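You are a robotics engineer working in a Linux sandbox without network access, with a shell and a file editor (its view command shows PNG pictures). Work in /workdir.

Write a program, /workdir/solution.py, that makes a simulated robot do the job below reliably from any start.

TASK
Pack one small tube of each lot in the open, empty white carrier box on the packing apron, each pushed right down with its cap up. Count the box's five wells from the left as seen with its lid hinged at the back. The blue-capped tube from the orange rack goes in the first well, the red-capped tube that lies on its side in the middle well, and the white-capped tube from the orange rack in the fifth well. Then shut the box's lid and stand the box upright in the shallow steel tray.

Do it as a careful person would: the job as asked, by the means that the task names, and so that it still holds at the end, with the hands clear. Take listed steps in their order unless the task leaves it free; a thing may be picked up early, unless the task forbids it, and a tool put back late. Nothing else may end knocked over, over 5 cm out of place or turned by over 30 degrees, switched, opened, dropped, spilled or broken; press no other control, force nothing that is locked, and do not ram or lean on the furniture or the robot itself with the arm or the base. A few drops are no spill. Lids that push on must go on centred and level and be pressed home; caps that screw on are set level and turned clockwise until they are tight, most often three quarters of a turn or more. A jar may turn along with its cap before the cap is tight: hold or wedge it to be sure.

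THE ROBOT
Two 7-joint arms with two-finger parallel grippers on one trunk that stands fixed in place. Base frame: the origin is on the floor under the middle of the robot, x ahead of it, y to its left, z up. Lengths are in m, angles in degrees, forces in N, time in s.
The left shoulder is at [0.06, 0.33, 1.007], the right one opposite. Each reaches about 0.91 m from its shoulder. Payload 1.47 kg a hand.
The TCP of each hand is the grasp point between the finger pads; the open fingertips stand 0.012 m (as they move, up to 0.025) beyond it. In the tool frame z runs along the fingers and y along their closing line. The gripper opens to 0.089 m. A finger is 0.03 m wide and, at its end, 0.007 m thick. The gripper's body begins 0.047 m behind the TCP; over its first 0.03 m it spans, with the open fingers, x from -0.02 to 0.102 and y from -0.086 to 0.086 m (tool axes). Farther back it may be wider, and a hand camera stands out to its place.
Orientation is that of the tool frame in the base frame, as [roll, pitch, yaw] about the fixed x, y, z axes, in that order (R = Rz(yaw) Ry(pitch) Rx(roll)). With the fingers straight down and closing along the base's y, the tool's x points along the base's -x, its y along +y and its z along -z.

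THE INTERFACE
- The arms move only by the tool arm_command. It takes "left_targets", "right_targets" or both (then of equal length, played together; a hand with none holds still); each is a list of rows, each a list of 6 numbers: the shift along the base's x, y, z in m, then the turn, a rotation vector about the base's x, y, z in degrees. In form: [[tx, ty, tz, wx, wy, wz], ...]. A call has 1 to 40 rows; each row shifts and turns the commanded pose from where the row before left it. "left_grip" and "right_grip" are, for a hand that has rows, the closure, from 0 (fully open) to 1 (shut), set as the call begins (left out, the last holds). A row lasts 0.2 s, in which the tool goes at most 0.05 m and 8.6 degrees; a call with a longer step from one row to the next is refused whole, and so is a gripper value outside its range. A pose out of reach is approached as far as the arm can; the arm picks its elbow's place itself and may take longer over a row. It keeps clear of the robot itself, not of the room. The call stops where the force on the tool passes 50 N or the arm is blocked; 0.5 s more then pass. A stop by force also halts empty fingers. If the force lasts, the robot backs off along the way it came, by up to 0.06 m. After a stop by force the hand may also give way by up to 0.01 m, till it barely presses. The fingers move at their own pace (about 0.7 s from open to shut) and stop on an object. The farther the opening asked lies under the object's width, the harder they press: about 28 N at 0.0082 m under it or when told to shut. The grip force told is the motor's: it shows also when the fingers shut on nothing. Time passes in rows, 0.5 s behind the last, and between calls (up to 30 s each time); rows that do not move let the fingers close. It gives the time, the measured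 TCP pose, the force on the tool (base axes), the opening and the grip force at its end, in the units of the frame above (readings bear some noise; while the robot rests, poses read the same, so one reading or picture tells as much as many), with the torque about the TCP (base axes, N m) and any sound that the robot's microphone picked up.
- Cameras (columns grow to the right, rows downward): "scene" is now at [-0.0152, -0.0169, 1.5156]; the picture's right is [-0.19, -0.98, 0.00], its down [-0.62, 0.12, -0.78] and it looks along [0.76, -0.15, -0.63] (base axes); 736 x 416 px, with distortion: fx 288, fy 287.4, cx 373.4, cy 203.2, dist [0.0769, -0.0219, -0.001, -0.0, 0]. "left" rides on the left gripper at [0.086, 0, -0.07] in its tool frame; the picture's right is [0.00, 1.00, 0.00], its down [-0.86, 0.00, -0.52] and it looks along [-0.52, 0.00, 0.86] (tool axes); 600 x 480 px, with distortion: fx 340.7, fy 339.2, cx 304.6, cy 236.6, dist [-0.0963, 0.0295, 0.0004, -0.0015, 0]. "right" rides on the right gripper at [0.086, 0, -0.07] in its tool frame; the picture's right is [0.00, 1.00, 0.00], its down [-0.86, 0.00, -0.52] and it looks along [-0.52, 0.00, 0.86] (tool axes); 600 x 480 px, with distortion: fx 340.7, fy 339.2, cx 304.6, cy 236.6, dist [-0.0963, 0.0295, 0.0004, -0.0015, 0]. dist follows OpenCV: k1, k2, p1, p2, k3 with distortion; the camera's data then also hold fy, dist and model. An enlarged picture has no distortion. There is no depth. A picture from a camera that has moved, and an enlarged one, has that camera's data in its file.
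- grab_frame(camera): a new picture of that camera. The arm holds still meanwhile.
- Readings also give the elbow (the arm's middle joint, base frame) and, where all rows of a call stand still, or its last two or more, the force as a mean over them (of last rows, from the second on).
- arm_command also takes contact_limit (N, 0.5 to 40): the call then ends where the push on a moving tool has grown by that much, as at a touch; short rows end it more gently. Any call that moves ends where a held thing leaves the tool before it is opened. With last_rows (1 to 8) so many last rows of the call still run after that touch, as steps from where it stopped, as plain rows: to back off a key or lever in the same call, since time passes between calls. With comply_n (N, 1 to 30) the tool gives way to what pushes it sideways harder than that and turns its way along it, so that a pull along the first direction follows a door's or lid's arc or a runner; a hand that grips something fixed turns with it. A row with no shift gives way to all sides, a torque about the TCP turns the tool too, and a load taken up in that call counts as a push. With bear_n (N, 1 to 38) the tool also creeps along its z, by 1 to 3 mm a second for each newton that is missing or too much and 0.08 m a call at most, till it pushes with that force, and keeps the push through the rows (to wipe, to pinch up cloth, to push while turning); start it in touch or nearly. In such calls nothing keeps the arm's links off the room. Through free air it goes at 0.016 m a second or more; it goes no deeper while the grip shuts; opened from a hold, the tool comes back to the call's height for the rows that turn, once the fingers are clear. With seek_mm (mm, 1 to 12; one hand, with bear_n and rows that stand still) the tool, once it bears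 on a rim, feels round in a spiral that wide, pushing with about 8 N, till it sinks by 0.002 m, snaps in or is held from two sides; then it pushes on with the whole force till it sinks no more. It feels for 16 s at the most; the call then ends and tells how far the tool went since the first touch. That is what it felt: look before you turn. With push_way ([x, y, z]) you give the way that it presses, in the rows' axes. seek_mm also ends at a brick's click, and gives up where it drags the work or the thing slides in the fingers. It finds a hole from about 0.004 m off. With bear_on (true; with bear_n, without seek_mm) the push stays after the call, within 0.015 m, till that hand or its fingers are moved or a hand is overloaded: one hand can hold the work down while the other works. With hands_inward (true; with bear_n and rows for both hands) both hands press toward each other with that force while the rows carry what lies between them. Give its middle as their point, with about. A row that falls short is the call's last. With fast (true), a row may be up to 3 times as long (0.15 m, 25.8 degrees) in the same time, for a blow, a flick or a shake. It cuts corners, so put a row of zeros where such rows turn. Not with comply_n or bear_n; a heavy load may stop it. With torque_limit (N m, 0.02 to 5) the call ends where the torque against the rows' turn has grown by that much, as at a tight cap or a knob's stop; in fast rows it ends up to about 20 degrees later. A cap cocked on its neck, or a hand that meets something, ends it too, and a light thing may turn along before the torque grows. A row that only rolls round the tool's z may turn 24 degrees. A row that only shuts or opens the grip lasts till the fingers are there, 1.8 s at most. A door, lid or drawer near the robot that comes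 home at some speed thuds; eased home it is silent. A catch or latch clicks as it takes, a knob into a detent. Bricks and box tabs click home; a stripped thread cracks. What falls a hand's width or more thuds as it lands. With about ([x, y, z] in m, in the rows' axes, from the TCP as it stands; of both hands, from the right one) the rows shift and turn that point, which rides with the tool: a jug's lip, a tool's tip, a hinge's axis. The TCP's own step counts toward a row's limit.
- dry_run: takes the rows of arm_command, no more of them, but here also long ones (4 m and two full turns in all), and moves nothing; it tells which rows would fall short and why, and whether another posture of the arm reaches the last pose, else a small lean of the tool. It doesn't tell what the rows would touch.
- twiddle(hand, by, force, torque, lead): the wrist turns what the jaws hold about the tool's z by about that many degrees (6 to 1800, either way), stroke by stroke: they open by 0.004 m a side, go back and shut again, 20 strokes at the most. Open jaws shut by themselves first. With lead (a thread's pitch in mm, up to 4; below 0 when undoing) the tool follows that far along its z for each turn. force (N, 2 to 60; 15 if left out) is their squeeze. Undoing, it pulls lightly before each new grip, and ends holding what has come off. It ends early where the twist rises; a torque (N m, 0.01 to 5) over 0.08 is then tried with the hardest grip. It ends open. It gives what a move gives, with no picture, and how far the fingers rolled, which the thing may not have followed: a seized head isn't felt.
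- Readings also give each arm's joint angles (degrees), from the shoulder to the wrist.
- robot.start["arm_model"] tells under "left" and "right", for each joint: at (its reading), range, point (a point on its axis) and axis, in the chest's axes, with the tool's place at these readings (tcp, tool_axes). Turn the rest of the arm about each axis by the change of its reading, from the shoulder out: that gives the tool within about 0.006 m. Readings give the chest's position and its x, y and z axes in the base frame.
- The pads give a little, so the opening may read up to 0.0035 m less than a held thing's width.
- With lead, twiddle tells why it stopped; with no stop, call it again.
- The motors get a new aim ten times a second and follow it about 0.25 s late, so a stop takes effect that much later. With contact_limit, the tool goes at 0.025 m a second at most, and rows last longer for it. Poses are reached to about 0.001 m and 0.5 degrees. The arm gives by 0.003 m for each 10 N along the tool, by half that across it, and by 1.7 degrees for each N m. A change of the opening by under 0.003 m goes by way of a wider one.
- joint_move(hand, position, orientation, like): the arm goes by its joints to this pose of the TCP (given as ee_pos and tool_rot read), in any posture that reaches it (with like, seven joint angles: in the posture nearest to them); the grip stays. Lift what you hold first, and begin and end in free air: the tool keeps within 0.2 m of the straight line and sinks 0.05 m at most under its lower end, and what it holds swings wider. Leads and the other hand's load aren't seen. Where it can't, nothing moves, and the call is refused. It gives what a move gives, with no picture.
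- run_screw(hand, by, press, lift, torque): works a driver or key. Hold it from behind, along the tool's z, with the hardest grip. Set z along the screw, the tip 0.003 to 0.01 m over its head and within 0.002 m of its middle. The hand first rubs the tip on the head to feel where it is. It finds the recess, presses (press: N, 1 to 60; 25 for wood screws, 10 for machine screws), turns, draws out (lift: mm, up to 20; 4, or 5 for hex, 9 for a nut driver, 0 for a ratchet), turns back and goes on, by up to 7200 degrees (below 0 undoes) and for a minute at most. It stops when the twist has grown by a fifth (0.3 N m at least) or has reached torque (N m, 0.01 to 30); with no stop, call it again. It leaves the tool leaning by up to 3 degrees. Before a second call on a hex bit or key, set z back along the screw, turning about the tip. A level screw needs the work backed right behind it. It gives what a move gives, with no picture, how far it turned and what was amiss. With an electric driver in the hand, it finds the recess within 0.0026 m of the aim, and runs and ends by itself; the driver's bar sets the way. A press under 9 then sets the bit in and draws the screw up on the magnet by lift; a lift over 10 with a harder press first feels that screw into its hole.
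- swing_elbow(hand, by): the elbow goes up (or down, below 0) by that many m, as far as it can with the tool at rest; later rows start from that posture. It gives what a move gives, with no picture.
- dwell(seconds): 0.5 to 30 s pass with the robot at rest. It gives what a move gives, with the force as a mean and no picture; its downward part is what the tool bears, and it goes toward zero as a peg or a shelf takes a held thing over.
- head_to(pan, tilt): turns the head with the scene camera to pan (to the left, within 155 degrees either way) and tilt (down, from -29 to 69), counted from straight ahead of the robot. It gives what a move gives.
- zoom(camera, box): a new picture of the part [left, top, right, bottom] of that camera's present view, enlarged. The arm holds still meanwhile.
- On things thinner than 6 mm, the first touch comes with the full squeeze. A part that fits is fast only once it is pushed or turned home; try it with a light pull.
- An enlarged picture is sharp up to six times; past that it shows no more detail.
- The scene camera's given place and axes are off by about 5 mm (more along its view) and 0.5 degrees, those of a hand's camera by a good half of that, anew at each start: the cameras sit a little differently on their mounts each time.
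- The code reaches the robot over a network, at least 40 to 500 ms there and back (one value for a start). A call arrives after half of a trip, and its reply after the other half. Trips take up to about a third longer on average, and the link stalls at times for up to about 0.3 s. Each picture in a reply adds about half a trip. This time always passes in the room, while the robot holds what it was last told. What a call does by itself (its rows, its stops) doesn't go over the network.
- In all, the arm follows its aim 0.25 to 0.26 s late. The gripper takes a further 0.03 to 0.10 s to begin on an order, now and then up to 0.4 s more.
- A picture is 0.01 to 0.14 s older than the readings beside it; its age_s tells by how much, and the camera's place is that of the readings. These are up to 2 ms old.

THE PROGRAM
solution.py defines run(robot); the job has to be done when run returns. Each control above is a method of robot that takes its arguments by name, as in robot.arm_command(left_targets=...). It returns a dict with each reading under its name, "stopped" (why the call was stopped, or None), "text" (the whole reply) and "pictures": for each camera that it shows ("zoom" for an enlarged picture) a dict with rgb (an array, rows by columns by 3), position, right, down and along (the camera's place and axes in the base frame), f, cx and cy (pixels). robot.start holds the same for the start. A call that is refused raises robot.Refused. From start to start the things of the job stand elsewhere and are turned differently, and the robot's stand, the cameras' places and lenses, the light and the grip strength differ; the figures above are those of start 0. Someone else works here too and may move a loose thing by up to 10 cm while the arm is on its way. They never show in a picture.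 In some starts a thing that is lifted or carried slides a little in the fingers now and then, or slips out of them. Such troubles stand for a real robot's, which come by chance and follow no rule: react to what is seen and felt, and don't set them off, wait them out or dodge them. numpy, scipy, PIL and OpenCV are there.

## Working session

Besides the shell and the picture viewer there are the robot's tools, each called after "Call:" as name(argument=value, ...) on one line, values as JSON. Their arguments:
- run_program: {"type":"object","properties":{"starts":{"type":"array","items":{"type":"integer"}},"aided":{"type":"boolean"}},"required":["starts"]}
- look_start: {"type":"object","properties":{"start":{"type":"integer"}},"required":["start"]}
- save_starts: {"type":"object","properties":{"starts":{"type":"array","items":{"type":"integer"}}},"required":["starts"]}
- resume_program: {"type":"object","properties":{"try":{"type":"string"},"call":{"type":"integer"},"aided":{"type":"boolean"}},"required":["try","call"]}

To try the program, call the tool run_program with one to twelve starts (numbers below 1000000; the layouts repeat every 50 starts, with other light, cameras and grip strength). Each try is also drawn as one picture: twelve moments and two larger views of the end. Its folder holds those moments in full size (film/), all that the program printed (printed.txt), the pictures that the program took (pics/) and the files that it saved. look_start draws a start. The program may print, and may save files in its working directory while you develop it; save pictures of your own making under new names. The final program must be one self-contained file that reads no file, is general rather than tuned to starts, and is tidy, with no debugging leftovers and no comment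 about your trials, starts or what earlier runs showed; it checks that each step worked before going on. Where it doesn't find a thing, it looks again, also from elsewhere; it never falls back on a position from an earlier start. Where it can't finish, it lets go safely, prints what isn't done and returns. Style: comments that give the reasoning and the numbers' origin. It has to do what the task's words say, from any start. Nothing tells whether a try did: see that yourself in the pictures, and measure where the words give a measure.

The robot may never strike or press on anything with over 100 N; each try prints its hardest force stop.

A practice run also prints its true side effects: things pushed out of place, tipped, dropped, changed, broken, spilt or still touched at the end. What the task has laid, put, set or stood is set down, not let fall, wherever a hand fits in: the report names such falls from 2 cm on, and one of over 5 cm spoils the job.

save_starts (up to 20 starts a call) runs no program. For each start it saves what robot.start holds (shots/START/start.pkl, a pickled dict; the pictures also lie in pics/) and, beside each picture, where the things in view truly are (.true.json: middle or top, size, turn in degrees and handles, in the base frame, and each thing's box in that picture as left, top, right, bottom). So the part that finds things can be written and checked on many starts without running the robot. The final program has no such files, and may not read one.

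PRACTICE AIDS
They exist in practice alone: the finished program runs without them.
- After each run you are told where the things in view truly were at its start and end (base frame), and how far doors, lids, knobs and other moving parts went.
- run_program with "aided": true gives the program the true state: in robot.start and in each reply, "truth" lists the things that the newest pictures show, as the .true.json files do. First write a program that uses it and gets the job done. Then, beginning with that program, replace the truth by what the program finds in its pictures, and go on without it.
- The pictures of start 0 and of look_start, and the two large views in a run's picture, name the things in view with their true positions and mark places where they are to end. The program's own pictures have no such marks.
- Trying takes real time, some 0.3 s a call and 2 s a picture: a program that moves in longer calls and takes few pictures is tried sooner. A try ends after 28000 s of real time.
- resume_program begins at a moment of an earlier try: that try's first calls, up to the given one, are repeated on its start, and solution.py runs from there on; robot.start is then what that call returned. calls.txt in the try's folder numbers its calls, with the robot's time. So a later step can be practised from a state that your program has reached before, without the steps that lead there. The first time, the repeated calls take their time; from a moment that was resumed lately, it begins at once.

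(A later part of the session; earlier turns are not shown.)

```bash
cd /workdir && ls && wc -l src/*.py && cat dev/build.sh && ls dev && cat src/a_motion.py
```

```text
__pycache__
dev
p
pics
runs
say.txt
shots
solution.py
src
start0
summ.py
  457 src/a_motion.py
  238 src/b_picture.py
  217 src/c_things.py
  203 src/d_eyes.py
  477 src/e_job.py
 1592 total
#!/bin/bash
cd /workdir; cat src/[a-e]_*.py "$@" > solution.py; python3 -m py_compile solution.py && wc -l solution.py
aided1.py
aided2.py
base.py
build.sh
calls.py
data.py
edit.py
ex1.py
ex10.py
ex2.py
ex3.py
ex4.py
ex5.py
ex6.py
ex7.py
ex8.py
ex9.py
hook.py
kin.py
lab.py
m.sh
mock.py
mont.py
say.sh
tri.py
"""Pack three tubes into the carrier box, shut its lid and stand it in the steel tray.

The two hand cameras find things by fitting their outlines to the edges in the pictures. The box
is first turned so that its lid leans away from the robot, in the reach of both hands. One hand
then brings each tube while the other watches its lower end and afterwards presses it down. Each
step is checked by sight or touch. If a check fails, the hands put down what they hold, look over
the whole apron again and go on from what they see.

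Lengths are in m and angles in degrees, in the base frame unless a comment says otherwise.
"""
import copy
from collections import namedtuple
from functools import lru_cache

import cv2
import numpy as np
from scipy.optimize import least_squares
from scipy.sparse import coo_matrix
from scipy.sparse.csgraph import dijkstra
from scipy.spatial.transform import Rotation

# The well for each cap colour, in the order in which the task names them.
WELLS = {"blue": 1, "red": 3, "white": 5}

UP = np.array([0.0, 0.0, 1.0])

# From the robot's description: the gripper's opening, the hand camera's place and view in the
# tool frame, and the shoulders.
OPEN = 0.089
TCP = np.zeros(3)
CAMERA = np.array([0.0863, 0.0, -0.07])
SIGHT = np.array([-0.5168, 0.0, 0.856])
CAMERA_AXES = np.column_stack([[0, 1, 0], np.cross(SIGHT, [0, 1, 0]), SIGHT])
SHOULDER = {"left": np.array([0.06, 0.33, 1.007]), "right": np.array([0.06, -0.33, 1.007])}

# A joint that is this far from its limits leaves room for the small moves of a step.
EASY = 28


class Trouble(Exception):
    """A step did not work out; the job has to be taken up again from a fresh look."""


# ------------------------------------------------------------------------------------ geometry

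def wrap(angle):
    return (angle + 180.0) % 360.0 - 180.0


def heading(yaw):
    return np.array([np.cos(np.radians(yaw)), np.sin(np.radians(yaw)), 0.0])


def bearing(v):
    return np.degrees(np.arctan2(v[..., 1], v[..., 0]))


def turned(yaw):
    return np.column_stack([heading(yaw), heading(yaw + 90), UP])


def unit(v):
    return v / np.linalg.norm(v, axis=-1, keepdims=True)


def lattice(*ranges, step):
    """Points that fill the (low, high) ranges, ends included, at most step apart."""
    ticks = [np.linspace(a, b, int(np.ceil(abs(b - a) / step)) + 1) for a, b in ranges]
    return np.stack(np.meshgrid(*ticks, indexing="ij"), -1).reshape(-1, len(ranges))


def tool_axes(yaw, lean, roll=180.0):
    return Rotation.from_euler("xyz", [roll, -lean, yaw], degrees=True).as_matrix()


def tip_corner(width):
    """The corner of the fingertips that is lowest when the hand leans, in the tool frame.

    The 0.03 m wide fingers swing on links, so their tips stand 0.012 m beyond the TCP when open
    and up to 0.025 m on the way; a link of 0.055 m gives both figures.
    """
    return np.array([-0.015, 0.0, np.sqrt(0.055 ** 2 - (width / 2 - 0.009) ** 2) - 0.030])


def hand_parts(width):
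    """Points that fill the hand's convex parts, in the tool frame (from the robot's description)."""
    half, tip = width / 2, tip_corner(width)[2]
    parts = [((-0.014, 0.014), (half, half + 0.007), (tip - 0.006, tip - 0.001)),  # fingertip
             ((-0.015, 0.015), (half, half + 0.0125), (-0.02, tip - 0.006)),       # finger
             ((-0.02, 0.02), (half, half + 0.03), (-0.047, -0.02)),                # its links
             ((-0.02, 0.02), (0.0, half + 0.042), (-0.077, -0.047)),               # body
             ((0.02, 0.102), (0.0, 0.035), (-0.077, -0.047)),                      # camera
             ((-0.038, 0.1), (0.0, 0.06), (-0.17, -0.09)),                         # flange
             ((-0.045, 0.045), (0.0, 0.045), (-0.29, -0.17))]                      # wrist
    return [lattice(*part, step=0.022) * [1, side, 1] for part in parts for side in (1, -1)]


@lru_cache(maxsize=32)
def hand_shape(width):
    return np.vstack(hand_parts(width))


class Pose:
    """A pose of the tool with a level closing line, which puts a point of the tool frame at a place.

    The fingers point down at lean 0; with more lean they point ever more along the heading yaw.
    """

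    def __init__(self, at, yaw, lean, point=TCP):
        self.yaw, self.lean = float(yaw), float(lean)
        self.axes = tool_axes(yaw, lean)
        self.tcp = np.asarray(at, float) - self.axes @ np.asarray(point, float)

    def moved(self, by):
        return Pose(self.tcp + by, self.yaw, self.lean)

    def place(self, point):
        return self.tcp + np.asarray(point) @ self.axes.T


def viewpoint(target, yaw, lean, distance):
    """The pose from which the hand camera looks at target; it looks straight down at lean 31."""
    return Pose(target, yaw, lean, CAMERA + SIGHT * distance)


class Grasp(namedtuple("Grasp", "pose width thickness way", defaults=[UP])):
    """Where the tool takes a thing, how wide the fingers come, how thick it is, and the way back out."""

    def off(self, back, up=0.0):
        return self.pose.moved(self.way * back + UP * up)

    def shape(self):
        """The room that the hand needs as it closes in."""
        return np.vstack([self.off(back).place(hand_shape(self.width)) for back in (0.0, 0.03)])


class Block:
    """An upright cuboid, given by the middle of its underside."""

    def __init__(self, foot, yaw, size):
        self.foot, self.axes, self.size = foot, turned(yaw), np.array(size)

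    def shape(self):
        ranges = zip(self.size * [-0.5, -0.5, 0], self.size * [0.5, 0.5, 1])
        return self.foot + lattice(*ranges, step=0.02) @ self.axes.T

    def gap(self, points):
        outside = np.abs((points - self.foot) @ self.axes) - self.size * [0.5, 0.5, 1.0]
        return np.linalg.norm(np.maximum(outside, 0), axis=-1)


def clearance(points, blocks):
    """The least distance between a cloud of points (or each of many clouds) and the blocks."""
    return np.min([block.gap(points).min(-1, initial=1.0) for block in blocks], axis=0, initial=1.0)


# ------------------------------------------------------------------------------------ the arms

class Link:
    """Passes calls to the robot and keeps the newest readings."""

    def __init__(self, robot):
        self.robot, self.reply, self.at_rest = robot, robot.start, True

    def call(self, control, **arguments):
        try:
            reply = getattr(self.robot, control)(**arguments)
        except self.robot.Refused as refusal:
            raise Trouble(f"{control} was refused: {refusal}") from None
        if "left_ee_pos" in reply:
            self.reply, self.at_rest = reply, control == "dwell"
        return reply


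class Arm:
    """An arm's joints, by the robot's own model.

    The robot follows rows with the least motion of its joints. Doing the same here foretells them
    to a degree or two, and so shows whether rows would wind the arm up against a limit.
    """

    def __init__(self, model, chest):
        self.at, self.range = np.array(model["at"]), np.array(model["range"])
        self.points, self.hinges = np.add(model["point"], chest), unit(np.array(model["axis"]))
        self.tcp, self.axes = np.add(model["tcp"], chest), np.transpose(model["tool_axes"])
        # The elbow is to stay about as high as the shoulder or higher, and is straight at 25.
        self.range[1], self.range[3, 0] = (-105, 105), 25

    def forward(self, joints):
        """The tool's place and axes, and the Jacobian, in which a radian of turn counts as 0.3 m."""
        turn, shift, points, hinges = np.eye(3), np.zeros(3), [], []
        turns = Rotation.from_rotvec(self.hinges * (joints - self.at)[:, None], degrees=True).as_matrix()
        for point, hinge, own in zip(self.points, self.hinges, turns):
            points.append(turn @ point + shift)
            hinges.append(turn @ hinge)
            turn, shift = turn @ own, shift + turn @ (point - own @ point)
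        tcp = turn @ self.tcp + shift
        return tcp, turn @ self.axes, np.hstack([np.cross(hinges, tcp - points), np.multiply(hinges, 0.3)]).T

    def follow(self, joints, tcp, axes):
        """The joints that damped least squares lead to from these, or None if the tool falls short."""
        for _ in range(25):
            at, now, jacobian = self.forward(joints)
            miss = np.r_[tcp - at, 0.3 * Rotation.from_matrix(axes @ now.T).as_rotvec()]
            if np.linalg.norm(miss) < 0.001:
                return joints
            change = np.degrees(jacobian.T @ np.linalg.solve(jacobian @ jacobian.T + 1e-4 * np.eye(6), miss))
            joints = joints + change / max(1, np.abs(change).max() / 15)
        return None

    def ease(self, joints, way):
        """How many degrees the joints have to spare along a way, counted up to EASY.

        A joint that whirls round by 60 in one row is passing a singularity, and has none.
        """
        least = EASY
        for tcp, axes in way:
            before, joints = joints, self.follow(joints, tcp, axes)
            if joints is None:
                return -np.inf
            least = min(least, *(joints - self.range[:, 0]), *(self.range[:, 1] - joints), *(60 - np.abs(joints - before)))
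        return least


class Hand:
    """One arm with its gripper and camera."""

    def __init__(self, link, name):
        self.link, self.name = link, name
        self.arm = Arm(link.reply["arm_model"][name], link.reply["chest position"])
        self.side = 1 if name == "left" else -1
        self.lens = link.reply["pictures"][name]
        # How the camera truly sits on its mount: a shift and a rotation vector in its own axes.
        self.mount, self.calibrated = np.zeros(6), False
        self.offsets = []   # the camera's told place less the one that the TCP's reading gives
        self.steel = None   # the apron's colour in this camera, which serves as its white balance
        self.holds = None   # the opening at which the fingers took hold of something

    def reading(self, key):
        return self.link.reply[f"{self.name}_{key}"]

    @property
    def tcp(self):
        return np.array(self.reading("ee_pos"), float)

    @property
    def axes(self):
        return Rotation.from_euler("xyz", self.reading("tool_rot"), degrees=True).as_matrix()

    @property
    def pose(self):
        _, pitch, yaw = self.reading("tool_rot")
        return Pose(self.tcp, yaw, -pitch)

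    @property
    def opening(self):
        return self.reading("opening")

    def place(self, point):
        return self.tcp + np.asarray(point) @ self.axes.T

    def radial(self, at):
        """The bearing of a place from this arm's shoulder."""
        return bearing(at - SHOULDER[self.name])

    def twist(self, pose):
        """The heading relative to the arm: about the last joint's angle, which ends at 175."""
        return wrap(pose.yaw - self.radial(pose.tcp))

    def swing(self, start, end):
        """The turn between two poses, taken the way round that does not cross that joint's end."""
        return self.twist(end) - self.twist(start) + wrap(self.radial(end.tcp) - self.radial(start.tcp))

    def slack(self, tcp, axes):
        """How much reach is left at a pose.

        By the arm's model the wrist's centre lies 0.247 m behind the TCP and 0.076 m off the
        tool's axis, and can be up to 0.648 m from the shoulder.
        """
        arm = tcp - 0.247 * axes[:, 2] - SHOULDER[self.name]
        along = arm @ axes[:, 2]
        across = np.linalg.norm(arm - along[..., None] * axes[:, 2], axis=-1) - 0.076
        return 0.648 - np.hypot(along, across)

    def reaches(self, *poses):
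        # The margins are twice the arm model's error, and a sixth of a right angle.
        return all(self.slack(p.tcp, p.axes) > 0.012 and abs(self.twist(p)) < 162 for p in poses)

    def send(self, rows, width=None, touch=None):
        """Play rows; tells whether they ended at a touch of that many N."""
        for k in range(0, len(rows), 40):
            call = {f"{self.name}_targets": np.array(rows[k:k + 40], float).tolist()}
            if width is not None:
                call[f"{self.name}_grip"] = float(np.clip(1 - width / OPEN, 0, 1))
            if touch is not None:
                call["contact_limit"] = touch
            stop = self.link.call("arm_command", **call)["stopped"] or ""
            # The pads give by 0.0035 m at most, so fingers that close farther are empty.
            if self.holds is not None and ("left the tool" in stop or self.opening < self.holds - 0.0045):
                self.holds = None
                raise Trouble(f"the {self.name} hand lost what it held")
            if stop and (touch is None or "as was asked" not in stop):
                raise Trouble(f"the {self.name} arm was stopped: {stop}")
            if stop:
                return True
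        return False

    def grip(self, thickness, squeeze):
        self.send([np.zeros(6)], max(0.0, thickness - squeeze))
        if not thickness - 0.004 < self.opening < thickness + 0.002:
            raise Trouble(f"the {self.name} fingers stopped at {self.opening:.4f} m, not {thickness} m")
        self.holds = self.opening

    def release(self, width):
        self.holds = None
        self.send([np.zeros(6)], width)

    def shift(self, by, step=0.01, touch=None):
        n = max(1, int(np.ceil(np.linalg.norm(by) / step)))
        return self.send([np.r_[by, 0, 0, 0] / n] * n, touch=touch)

    def way(self, start, poses, step=0.035, turn=8.0, point=TCP, roll=0.0):
        """The tool's place and axes for each row, with a point of it going in straight lines.

        A row goes at most step and turn, within the interface's 0.05 m and 8.6 degrees.
        """
        for end in poses:
            swing, tilt, a, b = self.swing(start, end), end.lean - start.lean, start.place(point), end.place(point)
            length, angle = np.linalg.norm(b - a), np.hypot(swing, tilt) + abs(roll)
            sweep = length + np.radians(angle) * np.linalg.norm(point)
            n = max(1, int(np.ceil(max(length / step, angle / turn, sweep / 0.04))))
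            for s in np.arange(1, n + 1) / n:
                axes = tool_axes(start.yaw + s * swing, start.lean + s * tilt, 180 + (1 - s) * roll)
                tcp = a + s * (b - a) - axes @ point
                if s < 1:
                    # Half way through a turn the wrist may be out of reach; bend the way inward.
                    tcp = tcp + heading(self.radial(tcp)) * min(0.0, self.slack(tcp, axes) - 0.008)
                yield tcp, axes
            start, roll = end, 0.0

    def go(self, *poses, width=None, touch=None, **manner):
        """Move through the poses; tells whether it ended at a touch."""
        roll = wrap(self.reading("tool_rot")[0] - 180)
        way = [(self.tcp, self.axes), *self.way(self.pose, poses, roll=roll, **manner)]
        rows = [np.r_[b - a, Rotation.from_matrix(new @ old.T).as_rotvec(degrees=True)]
                for (a, old), (b, new) in zip(way, way[1:])]
        touched = self.send(rows, width, touch)
        if not touched and np.linalg.norm(self.tcp - poses[-1].tcp) > 0.015:
            raise Trouble(f"the {self.name} hand did not get where it was sent")
        return touched

    def settle(self, pose, point=TCP):
        """Bring a point of the tool to its place as exactly as the arm can (about 0.001 m)."""
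        for _ in range(4):
            miss = pose.place(point) - self.place(point)
            turn = Rotation.from_matrix(pose.axes @ self.axes.T).as_rotvec()
            if np.linalg.norm(turn) < np.radians(0.8):
                turn = np.zeros(3)
                if np.linalg.norm(miss) < 0.0008:
                    return
            # The arm is still closing in on its last aim, so the whole miss would overshoot.
            self.send([0.7 * np.r_[miss - np.cross(turn, self.axes @ point), np.degrees(turn)]])

    def ease(self, *poses, **manner):
        return self.arm.ease(np.array(self.reading("joint angles")), self.way(self.pose, poses, **manner))

    def posture(self, pose, *then):
        """The most ease with which rows can go on from a pose, and the joints at the pose that give it.

        The postures tried have the elbow on top or swung to either side, and the wrist bent either way.
        """
        way, best = [(pose.tcp, pose.axes), *self.way(pose, then)], (-np.inf, None)
        for swung, wrist in ((0, 0), (60, 0), (-60, 0), (0, 90), (0, -90), (60, -90), (-60, 90)):
            guess = np.array([-self.side * self.radial(pose.tcp) - 0.7 * swung, 30, swung, 110,
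                              wrist - 0.5 * swung, 40, self.side * self.twist(pose) - wrist])
            joints = self.arm.follow(guess, *way[0])
            if joints is not None and best[0] < EASY:
                best = max(best, (self.arm.ease(joints, way), joints), key=lambda option: option[0])
        return best

    def swing_to(self, pose, *then):
        """Go by the joints to a pose, in a posture that suits the poses after it."""
        _, joints = self.posture(pose, *then)
        like = {} if joints is None else {"like": joints.tolist()}
        try:
            self.link.call("joint_move", hand=self.name, position=pose.tcp.tolist(),
                           orientation=[180.0, -pose.lean, float(wrap(pose.yaw))], **like)
        except Trouble:
            self.go(pose)  # where it finds no way by the joints, the straight one may still do

    def over(self, pose):
        """A place for changing the posture near a pose: a move by the joints may sink by 0.05 m."""
        return pose.moved(UP * 0.08 - heading(self.radial(pose.tcp)) * 0.04)

    def fly(self, *poses, then=(), width=OPEN):
        """Move the empty hand through free air, so that it can go on through the poses that come then."""
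        ease, over = self.ease(*poses, *then), self.over(poses[0])
        if ease < EASY - 8 and self.posture(over, *poses, *then)[0] > ease + 5:
            self.shift(UP * max(0.0, over.tcp[2] - self.tcp[2]), 0.03)
            self.swing_to(over, *poses, *then)
        self.go(*poses, width=width)


def route(hand, start, goal, load, levels, blocks, table, edge):
    """Poses that carry a load (points in the tool frame) to the goal, as low as the way allows.

    What slips from a low carry falls only a little and stays on the apron. This is a shortest
    path over cells of place, level (the load's height over the table) and stage of the turn.
    """
    point, cell = load.mean(0), 0.018
    a, b = start.place(point), goal.place(point)
    swing, tilt = hand.swing(start, goal), goal.lean - start.lean
    stages = np.linspace(0, 1, int(np.hypot(swing, tilt) / 13) + 2)
    turns = [(start.yaw + s * swing, start.lean + s * tilt) for s in stages]
    # There is room for a detour to the sides and the front, but little toward the machine.
    low, high = np.minimum(a, b) - 0.16, np.maximum(a, b) + [0.06, 0.16, 0]
    xs, ys = (a[k] + cell * np.arange(int((low[k] - a[k]) / cell), int((high[k] - a[k]) / cell) + 1) for k in (0, 1))
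    places = np.full((len(turns), len(levels), len(xs), len(ys), 3), table)
    places[..., 0], places[..., 1] = xs[:, None], ys

    # A cell's toll grows with its height, its nearness to things and to the table's edge, and
    # over things, into which the load could fall. A toll of 1000 bars the cell.
    above = clearance(places[0, 0, :, :, None], blocks) < 0.01
    shape = np.vstack([load, hand_shape(hand.opening)])
    toll = np.zeros(places.shape[:-1])
    for i, (yaw, lean) in enumerate(turns):
        axes = tool_axes(yaw, lean)
        offsets = (shape - point) @ axes.T
        for j, level in enumerate(levels):
            at = places[i, j]
            at[..., 2] += max(level - offsets[:len(load), 2].min(), 0.008 - offsets[:, 2].min())
            gap = clearance(at[:, :, None] + offsets[at[0, 0, 2] + offsets[:, 2] < table + 0.1], blocks)
            tcp = at - axes @ point
            strained = (hand.slack(tcp, axes) < 0.012) | (np.abs(wrap(yaw - hand.radial(tcp))) > 166)
            toll[i, j] = (1 + 4 * j + 6 * np.clip(1 - gap / 0.02, 0, 1) + 5 * above
                          + 20 * np.clip(1 - (at[..., 0] - edge) / 0.14, 0, None) ** 2
                          + 1000 * (strained | (gap < 0.005)))

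    index = np.arange(toll.size).reshape(toll.shape)
    moves = [(i, 0, k, m) for i in (0, 1) for k in (-1, 0, 1) for m in (-1, 0, 1) if i or k or m]
    links = []
    for move in moves + [(0, 1, 0, 0), (0, -1, 0, 0)]:
        here = tuple(slice(max(0, -d), n - max(0, d)) for d, n in zip(move, toll.shape))
        there = tuple(slice(max(0, d), n - max(0, -d)) for d, n in zip(move, toll.shape))
        cost = (toll[here] + toll[there]) * np.linalg.norm(move)
        links.append([cost.ravel(), index[here].ravel(), index[there].ravel()])
    cost, tail, head = (np.concatenate(column) for column in zip(*links))
    graph = coo_matrix((cost, (tail, head)), (toll.size, toll.size)).tocsr()
    first, last = (index[i].ravel()[np.linalg.norm(places[i] - p, axis=-1).argmin()] for i, p in ((0, a), (-1, b)))
    _, before = dijkstra(graph, indices=first, return_predecessors=True)
    way = [last]
    while way[-1] != first:
        way.append(before[way[-1]])
    if (toll.ravel()[way[1:-1]] > 1000).any():
        raise Trouble("there is no clear way to carry it")
    nodes = [np.unravel_index(node, toll.shape) for node in reversed(way[1:])]
    return [Pose(places[node], *turns[node[0]], point) for node in nodes] + [goal]
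```

```bash
cd /workdir && cat src/b_picture.py
```

```text
# ------------------------------------------------------------------------------------ pictures

# Weights on the logarithms of red, green and blue that make each colour stand out from steel.
# White shows best in the blue channel, which is dark in the orange rack.
TINTS = {"red": (1, -0.5, -0.5), "blue": (-0.5, -0.5, 1), "white": (0, 0, 1), "orange": (0.3, 0.7, -1)}


def through_lens(lens, p):
    """The pixels, as complex numbers column + i row, of points in the camera's axes."""
    # Far outside the view the distortion's polynomial would fold points back in.
    x, y = (np.clip(p[..., k] / np.maximum(p[..., 2], 1e-3), -1.6, 1.6) for k in (0, 1))
    if np.any(lens.get("dist", 0)):
        k1, k2, p1, p2, k3 = lens["dist"]
        r = x * x + y * y
        radial = 1 + r * (k1 + r * (k2 + r * k3))
        x, y = (x * radial + 2 * p1 * x * y + p2 * (r + 2 * x * x),
                y * radial + p1 * (r + 2 * y * y) + 2 * p2 * x * y)
    return x * lens["f"] + lens["cx"] + 1j * (y * lens.get("fy", lens["f"]) + lens["cy"])


class Picture:
    """A hand camera's picture, with the camera's place and the parts that the hands hide."""

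    def __init__(self, data, hand, hands):
        self.lens, self.hand = data, hand
        # In logarithms a step means the same in any light; the 12 keeps down the grain in the dark.
        self.colours = np.log(np.asarray(data["rgb"], np.float32) + 12)
        self.light = np.log(np.mean(data["rgb"], -1, dtype=np.float32) + 12)
        # The hands move by the TCP's readings, so the camera's place is made to agree with them.
        self.given_at = data["position"] - np.median(hand.offsets, axis=0)
        self.given_axes = Rotation.from_matrix(np.column_stack([data["right"], data["down"], data["along"]])).as_matrix()
        self.clear = np.ones(self.light.shape, np.float32)
        for other in hands:
            for part in hand_parts(other.opening):
                self.hide(other.place(part), 0.002)

    def tinted(self, tint):
        other = copy.copy(self)
        other.light = self.colours @ np.float32(TINTS[tint])
        return other

    def frame(self, mount=None):
        mount = self.hand.mount if mount is None else mount
        return self.given_at + self.given_axes @ mount[:3], self.given_axes @ cv2.Rodrigues(mount[3:])[0]

    @property
    def eye(self):
        return self.frame()[0]

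    def scale(self, points):
        """Pixels to the metre at these points."""
        return self.lens["f"] / ((points - self.given_at) @ self.given_axes[:, 2])

    def project(self, points, mount=None):
        at, axes = self.frame(mount)
        return through_lens(self.lens, (points - at) @ axes)

    def normals(self, points, tangents):
        """The pixels of points on an outline, and the directions across the outline there."""
        pixels = self.project(points)
        along = self.project(points + 0.001 * tangents) - pixels
        return pixels, 1j * along / (np.abs(along) + 1e-9)

    def read(self, image, points):
        return sample(image, self.project(points)[:, None])[:, 0]

    def shows(self, points):
        return self.read(self.clear, points) > 0.99

    def colour(self, points):
        """The colour at these points, relative to the apron's."""
        return np.median(self.read(self.colours, points), axis=0) - self.hand.steel

    def hide(self, points, margin):
        # Parts beside or behind the lens cannot be projected and are not in view.
        scale = self.scale(points)
        if (scale > 0).all() and scale.max() < self.lens["f"] / 0.025:
            pixels = self.project(points)
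            hull = cv2.convexHull(np.column_stack([pixels.real, pixels.imag]).astype(np.int32))
            cv2.fillConvexPoly(self.clear, hull, 0)
            cv2.polylines(self.clear, [hull], True, 0, int(2 * margin * scale.mean()) + 1)


def sample(image, pixels):
    """The image's values at an array of pixels, in parts, as remap takes under 32768 rows."""
    rows = pixels.reshape(-1, pixels.shape[-1]).astype(np.complex64)
    parts = [cv2.remap(image, np.ascontiguousarray(part.real), np.ascontiguousarray(part.imag), cv2.INTER_LINEAR)
             for part in np.array_split(rows, len(rows) // 30000 + 1)]
    return np.concatenate(parts).reshape(pixels.shape + image.shape[2:])


def blurred(image, sigma):
    return cv2.GaussianBlur(image, (0, 0), float(sigma))


def steps(image, sigma):
    """The gradient as complex numbers, times sigma sqrt(2 pi), so that an edge reads as its height."""
    down, right = np.gradient(blurred(image, sigma))
    return (right + 1j * down).astype(np.complex64) * np.float32(2.5 * sigma)


def planes(field):
    return np.dstack([field.real, field.imag]).astype(np.float32)


# ------------------------------------------------------------------------------------ outlines
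# An outline has a row for each of its points: the place, the tangent, and a sign that is 1 where
# the picture is brighter to the right of the tangent, -1 where it is darker, and 0 where either
# may be. A pose of an outline is x, y, z and yaw.

def line(a, b, count, sign=0):
    a, b = np.array(a, float), np.array(b, float)
    points = a + (np.arange(count)[:, None] + 0.5) / count * (b - a)
    return np.column_stack([points, np.tile(np.r_[unit(b - a), sign], (count, 1))])


def rectangle(length, width, height, corner=0.0, sign=0):
    a, b = length / 2, width / 2
    half = np.vstack([line((corner - a, -b, height), (a - corner, -b, height), 16, sign),
                      line((a, corner - b, height), (a, b - corner, height), 12, sign)])
    return np.vstack([half, half * [-1, -1, 1, -1, -1, 1, 1]])


def arc(centre, outward, radius, eye):
    """The half of a bright cylinder's end that belongs to its silhouette."""
    sight = centre - eye
    side = unit(np.cross(outward, sight) + 1e-9)
    bulge = np.cross(outward, side) * np.copysign(1, outward @ sight)
    angles = (np.arange(14)[:, None] + 0.5) / 14 * np.pi
    return np.column_stack([centre + radius * (np.sin(angles) * bulge + np.cos(angles) * side),
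                            np.cos(angles) * bulge - np.sin(angles) * side, np.ones(14)])


def flanks(a, b, radius, eye):
    """The two straight sides of a bright cylinder's silhouette."""
    side = radius * unit(np.cross(b - a, a - eye) + 1e-9)
    return np.vstack([line(a + side, b + side, 8, 1), line(b - side, a - side, 8, 1)])


def cylinder(a, b, radius, eye):
    return np.vstack([arc(a, unit(a - b), radius, eye), arc(b, unit(b - a), radius, eye), flanks(a, b, radius, eye)])


def placed(edges, poses):
    """An outline's points and tangents at one pose or many."""
    poses = np.asarray(poses, float)[..., None, :]
    turn = np.exp(1j * np.radians(poses[..., 3]))
    point, tangent = ((edges[:, k] + 1j * edges[:, k + 1]) * turn for k in (0, 3))
    flat = np.zeros(point.shape)
    return (np.stack([point.real, point.imag, edges[:, 2] + flat], -1) + poses[..., :3],
            np.stack([tangent.real, tangent.imag, edges[:, 5] + flat], -1))


def agreement(picture, edges, poses, play):
    """For each pose, from -1 to 1, how well the outline runs along the picture's edges, within play."""
    faint = 0.08  # steps well over this, a few times the grain, all count alike
    scale = np.median(picture.scale(poses[:, :3] + edges[0, 2] * UP))
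    spread, fine = max(0.8, 0.7 * play * scale), max(0.8, 0.0004 * scale)
    wide, sharp = steps(picture.light, spread), steps(picture.light, fine)
    signed = planes(wide / np.hypot(np.abs(wide), 2 * faint) * picture.clear)
    # Squaring doubles the gradient's angle, so the two sides of a thin line add up when blurred.
    unsigned = blurred(planes(sharp ** 2 / (np.abs(sharp) ** 2 + faint ** 2) * picture.clear), spread)
    fields = np.dstack([signed, np.tanh(unsigned * np.hypot(1, 0.7 * spread / fine))]).astype(np.float32)
    scores = []
    for part in np.array_split(poses, len(poses) // 4000 + 1):
        pixels, normals = picture.normals(*placed(edges, part))
        found = sample(fields, pixels).view(np.complex64)
        scores.append(np.where(edges[:, 6] == 0, (found[..., 1] * normals.conj() ** 2).real,
                               (found[..., 0] * normals.conj()).real * edges[:, 6]).mean(-1))
    return np.concatenate(scores)


def search(sights, places, yaw, span, play, finest=0.0006):
    """Poses and their scores, best first, for outlines in pictures (sights are pairs of the two).

    All places are tried with all turns within span of yaw; then the best poses are tried again
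    on ever finer grids.
    """
    # This turn, for each metre of play, moves the outline's far end by 1.5 times the play.
    turn = np.degrees(1.5 / max(np.linalg.norm(edges[:, :2], axis=1).max() for _, edges in sights))
    yaws = yaw + lattice((-span, span), step=turn * play)
    poses = np.column_stack([np.repeat(places, len(yaws), 0), np.tile(yaws, (len(places), 1))])
    scores = np.mean([agreement(picture, edges[::2], poses, play) for picture, edges in sights], axis=0)
    while play > finest:
        play /= 2
        nearby = lattice((-1, 1), (-1, 1), (0, 0), (-1, 1) if span else (0, 0), step=1) * [1, 1, 0, 0.7 * turn] * play
        poses = (poses[np.argsort(scores)[-150:], None] + nearby).reshape(-1, 4)
        scores = np.mean([agreement(picture, edges, poses, play) for picture, edges in sights], axis=0)
    return poses[np.argsort(-scores)], -np.sort(-scores)


def matches(picture, edges, pose, reach):
    """The points of an outline that have an edge of the picture within reach, and where it lies."""
    points, tangents = placed(edges, pose)
    pixels, normals = picture.normals(points, tangents)
    scale = picture.scale(points)
    field = planes(steps(picture.light, max(0.8, 0.00025 * np.median(scale))))
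    ticks = np.linspace(-1, 1, 41)
    ladder = pixels[:, None] + (normals * np.maximum(reach * scale, 1.5))[:, None] * ticks
    # Three ladders side by side even out the grain.
    across = np.mean([sample(field, ladder + (1j * normals * scale * side)[:, None]).view(np.complex64)[..., 0]
                      for side in (-0.0006, 0, 0.0006)], axis=0) * normals.conj()[:, None]
    rise = np.where(edges[:, 6:] == 0, np.abs(across.real), edges[:, 6:] * across.real)
    before, here, after = rise[:, :-2], rise[:, 1:-1], rise[:, 2:]
    # An edge is a step of 5 % or more that runs the outline's way; nearer ones are preferred.
    peaks = (here > before) & (here >= after) & (here > 0.05) & (here > 1.5 * np.abs(across.imag[:, 1:-1]))
    best = np.arange(len(edges)), (peaks * here * (1.2 - ticks[1:-1] ** 2)).argmax(1)
    between = 0.5 * (before[best] - after[best]) / np.minimum(before[best] - 2 * here[best] + after[best], -1e-9)
    found = ladder[:, 1:-1][best] + (ladder[:, 1] - ladder[:, 0]) * np.clip(between, -1, 1)
    seen = peaks[best] & (sample(picture.clear, found[None])[0] > 0.99)
    return picture, edges[seen], found[seen], (normals * scale)[seen]


def robust(misses, slack, soft):
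    """The change, expected within slack, that makes the misses least; those over soft count little."""
    def residuals(change):
        errors = misses(change * slack) / soft
        return np.r_[np.sign(errors) * np.sqrt(np.log1p(errors ** 2)), change]

    return least_squares(residuals, np.zeros(len(slack)), max_nfev=40).x * slack


def fit(sights, guess, slack):
    """The pose that lays outlines best on the edges, and the share of their points that lie on one."""
    pose = guess = np.array(guess, float)
    for reach in (0.0015, 0.0007):
        pairs = [matches(picture, edges, pose, reach) for picture, edges in sights]

        def misses(change):
            return np.concatenate([((picture.project(placed(edges, guess + change)[0]) - found) / normals).real
                                   for picture, edges, found, normals in pairs])

        pose = guess + robust(misses, np.array(slack), max(0.0002, 0.2 * reach))
    # Points that a hand hides are excused, but only up to three in ten.
    shown = np.concatenate([picture.shows(placed(edges, pose)[0]) for picture, edges in sights])
    return pose, np.sum(np.abs(misses(pose - guess)) < 0.6 * reach) / max(shown.sum(), 0.7 * len(shown))
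```

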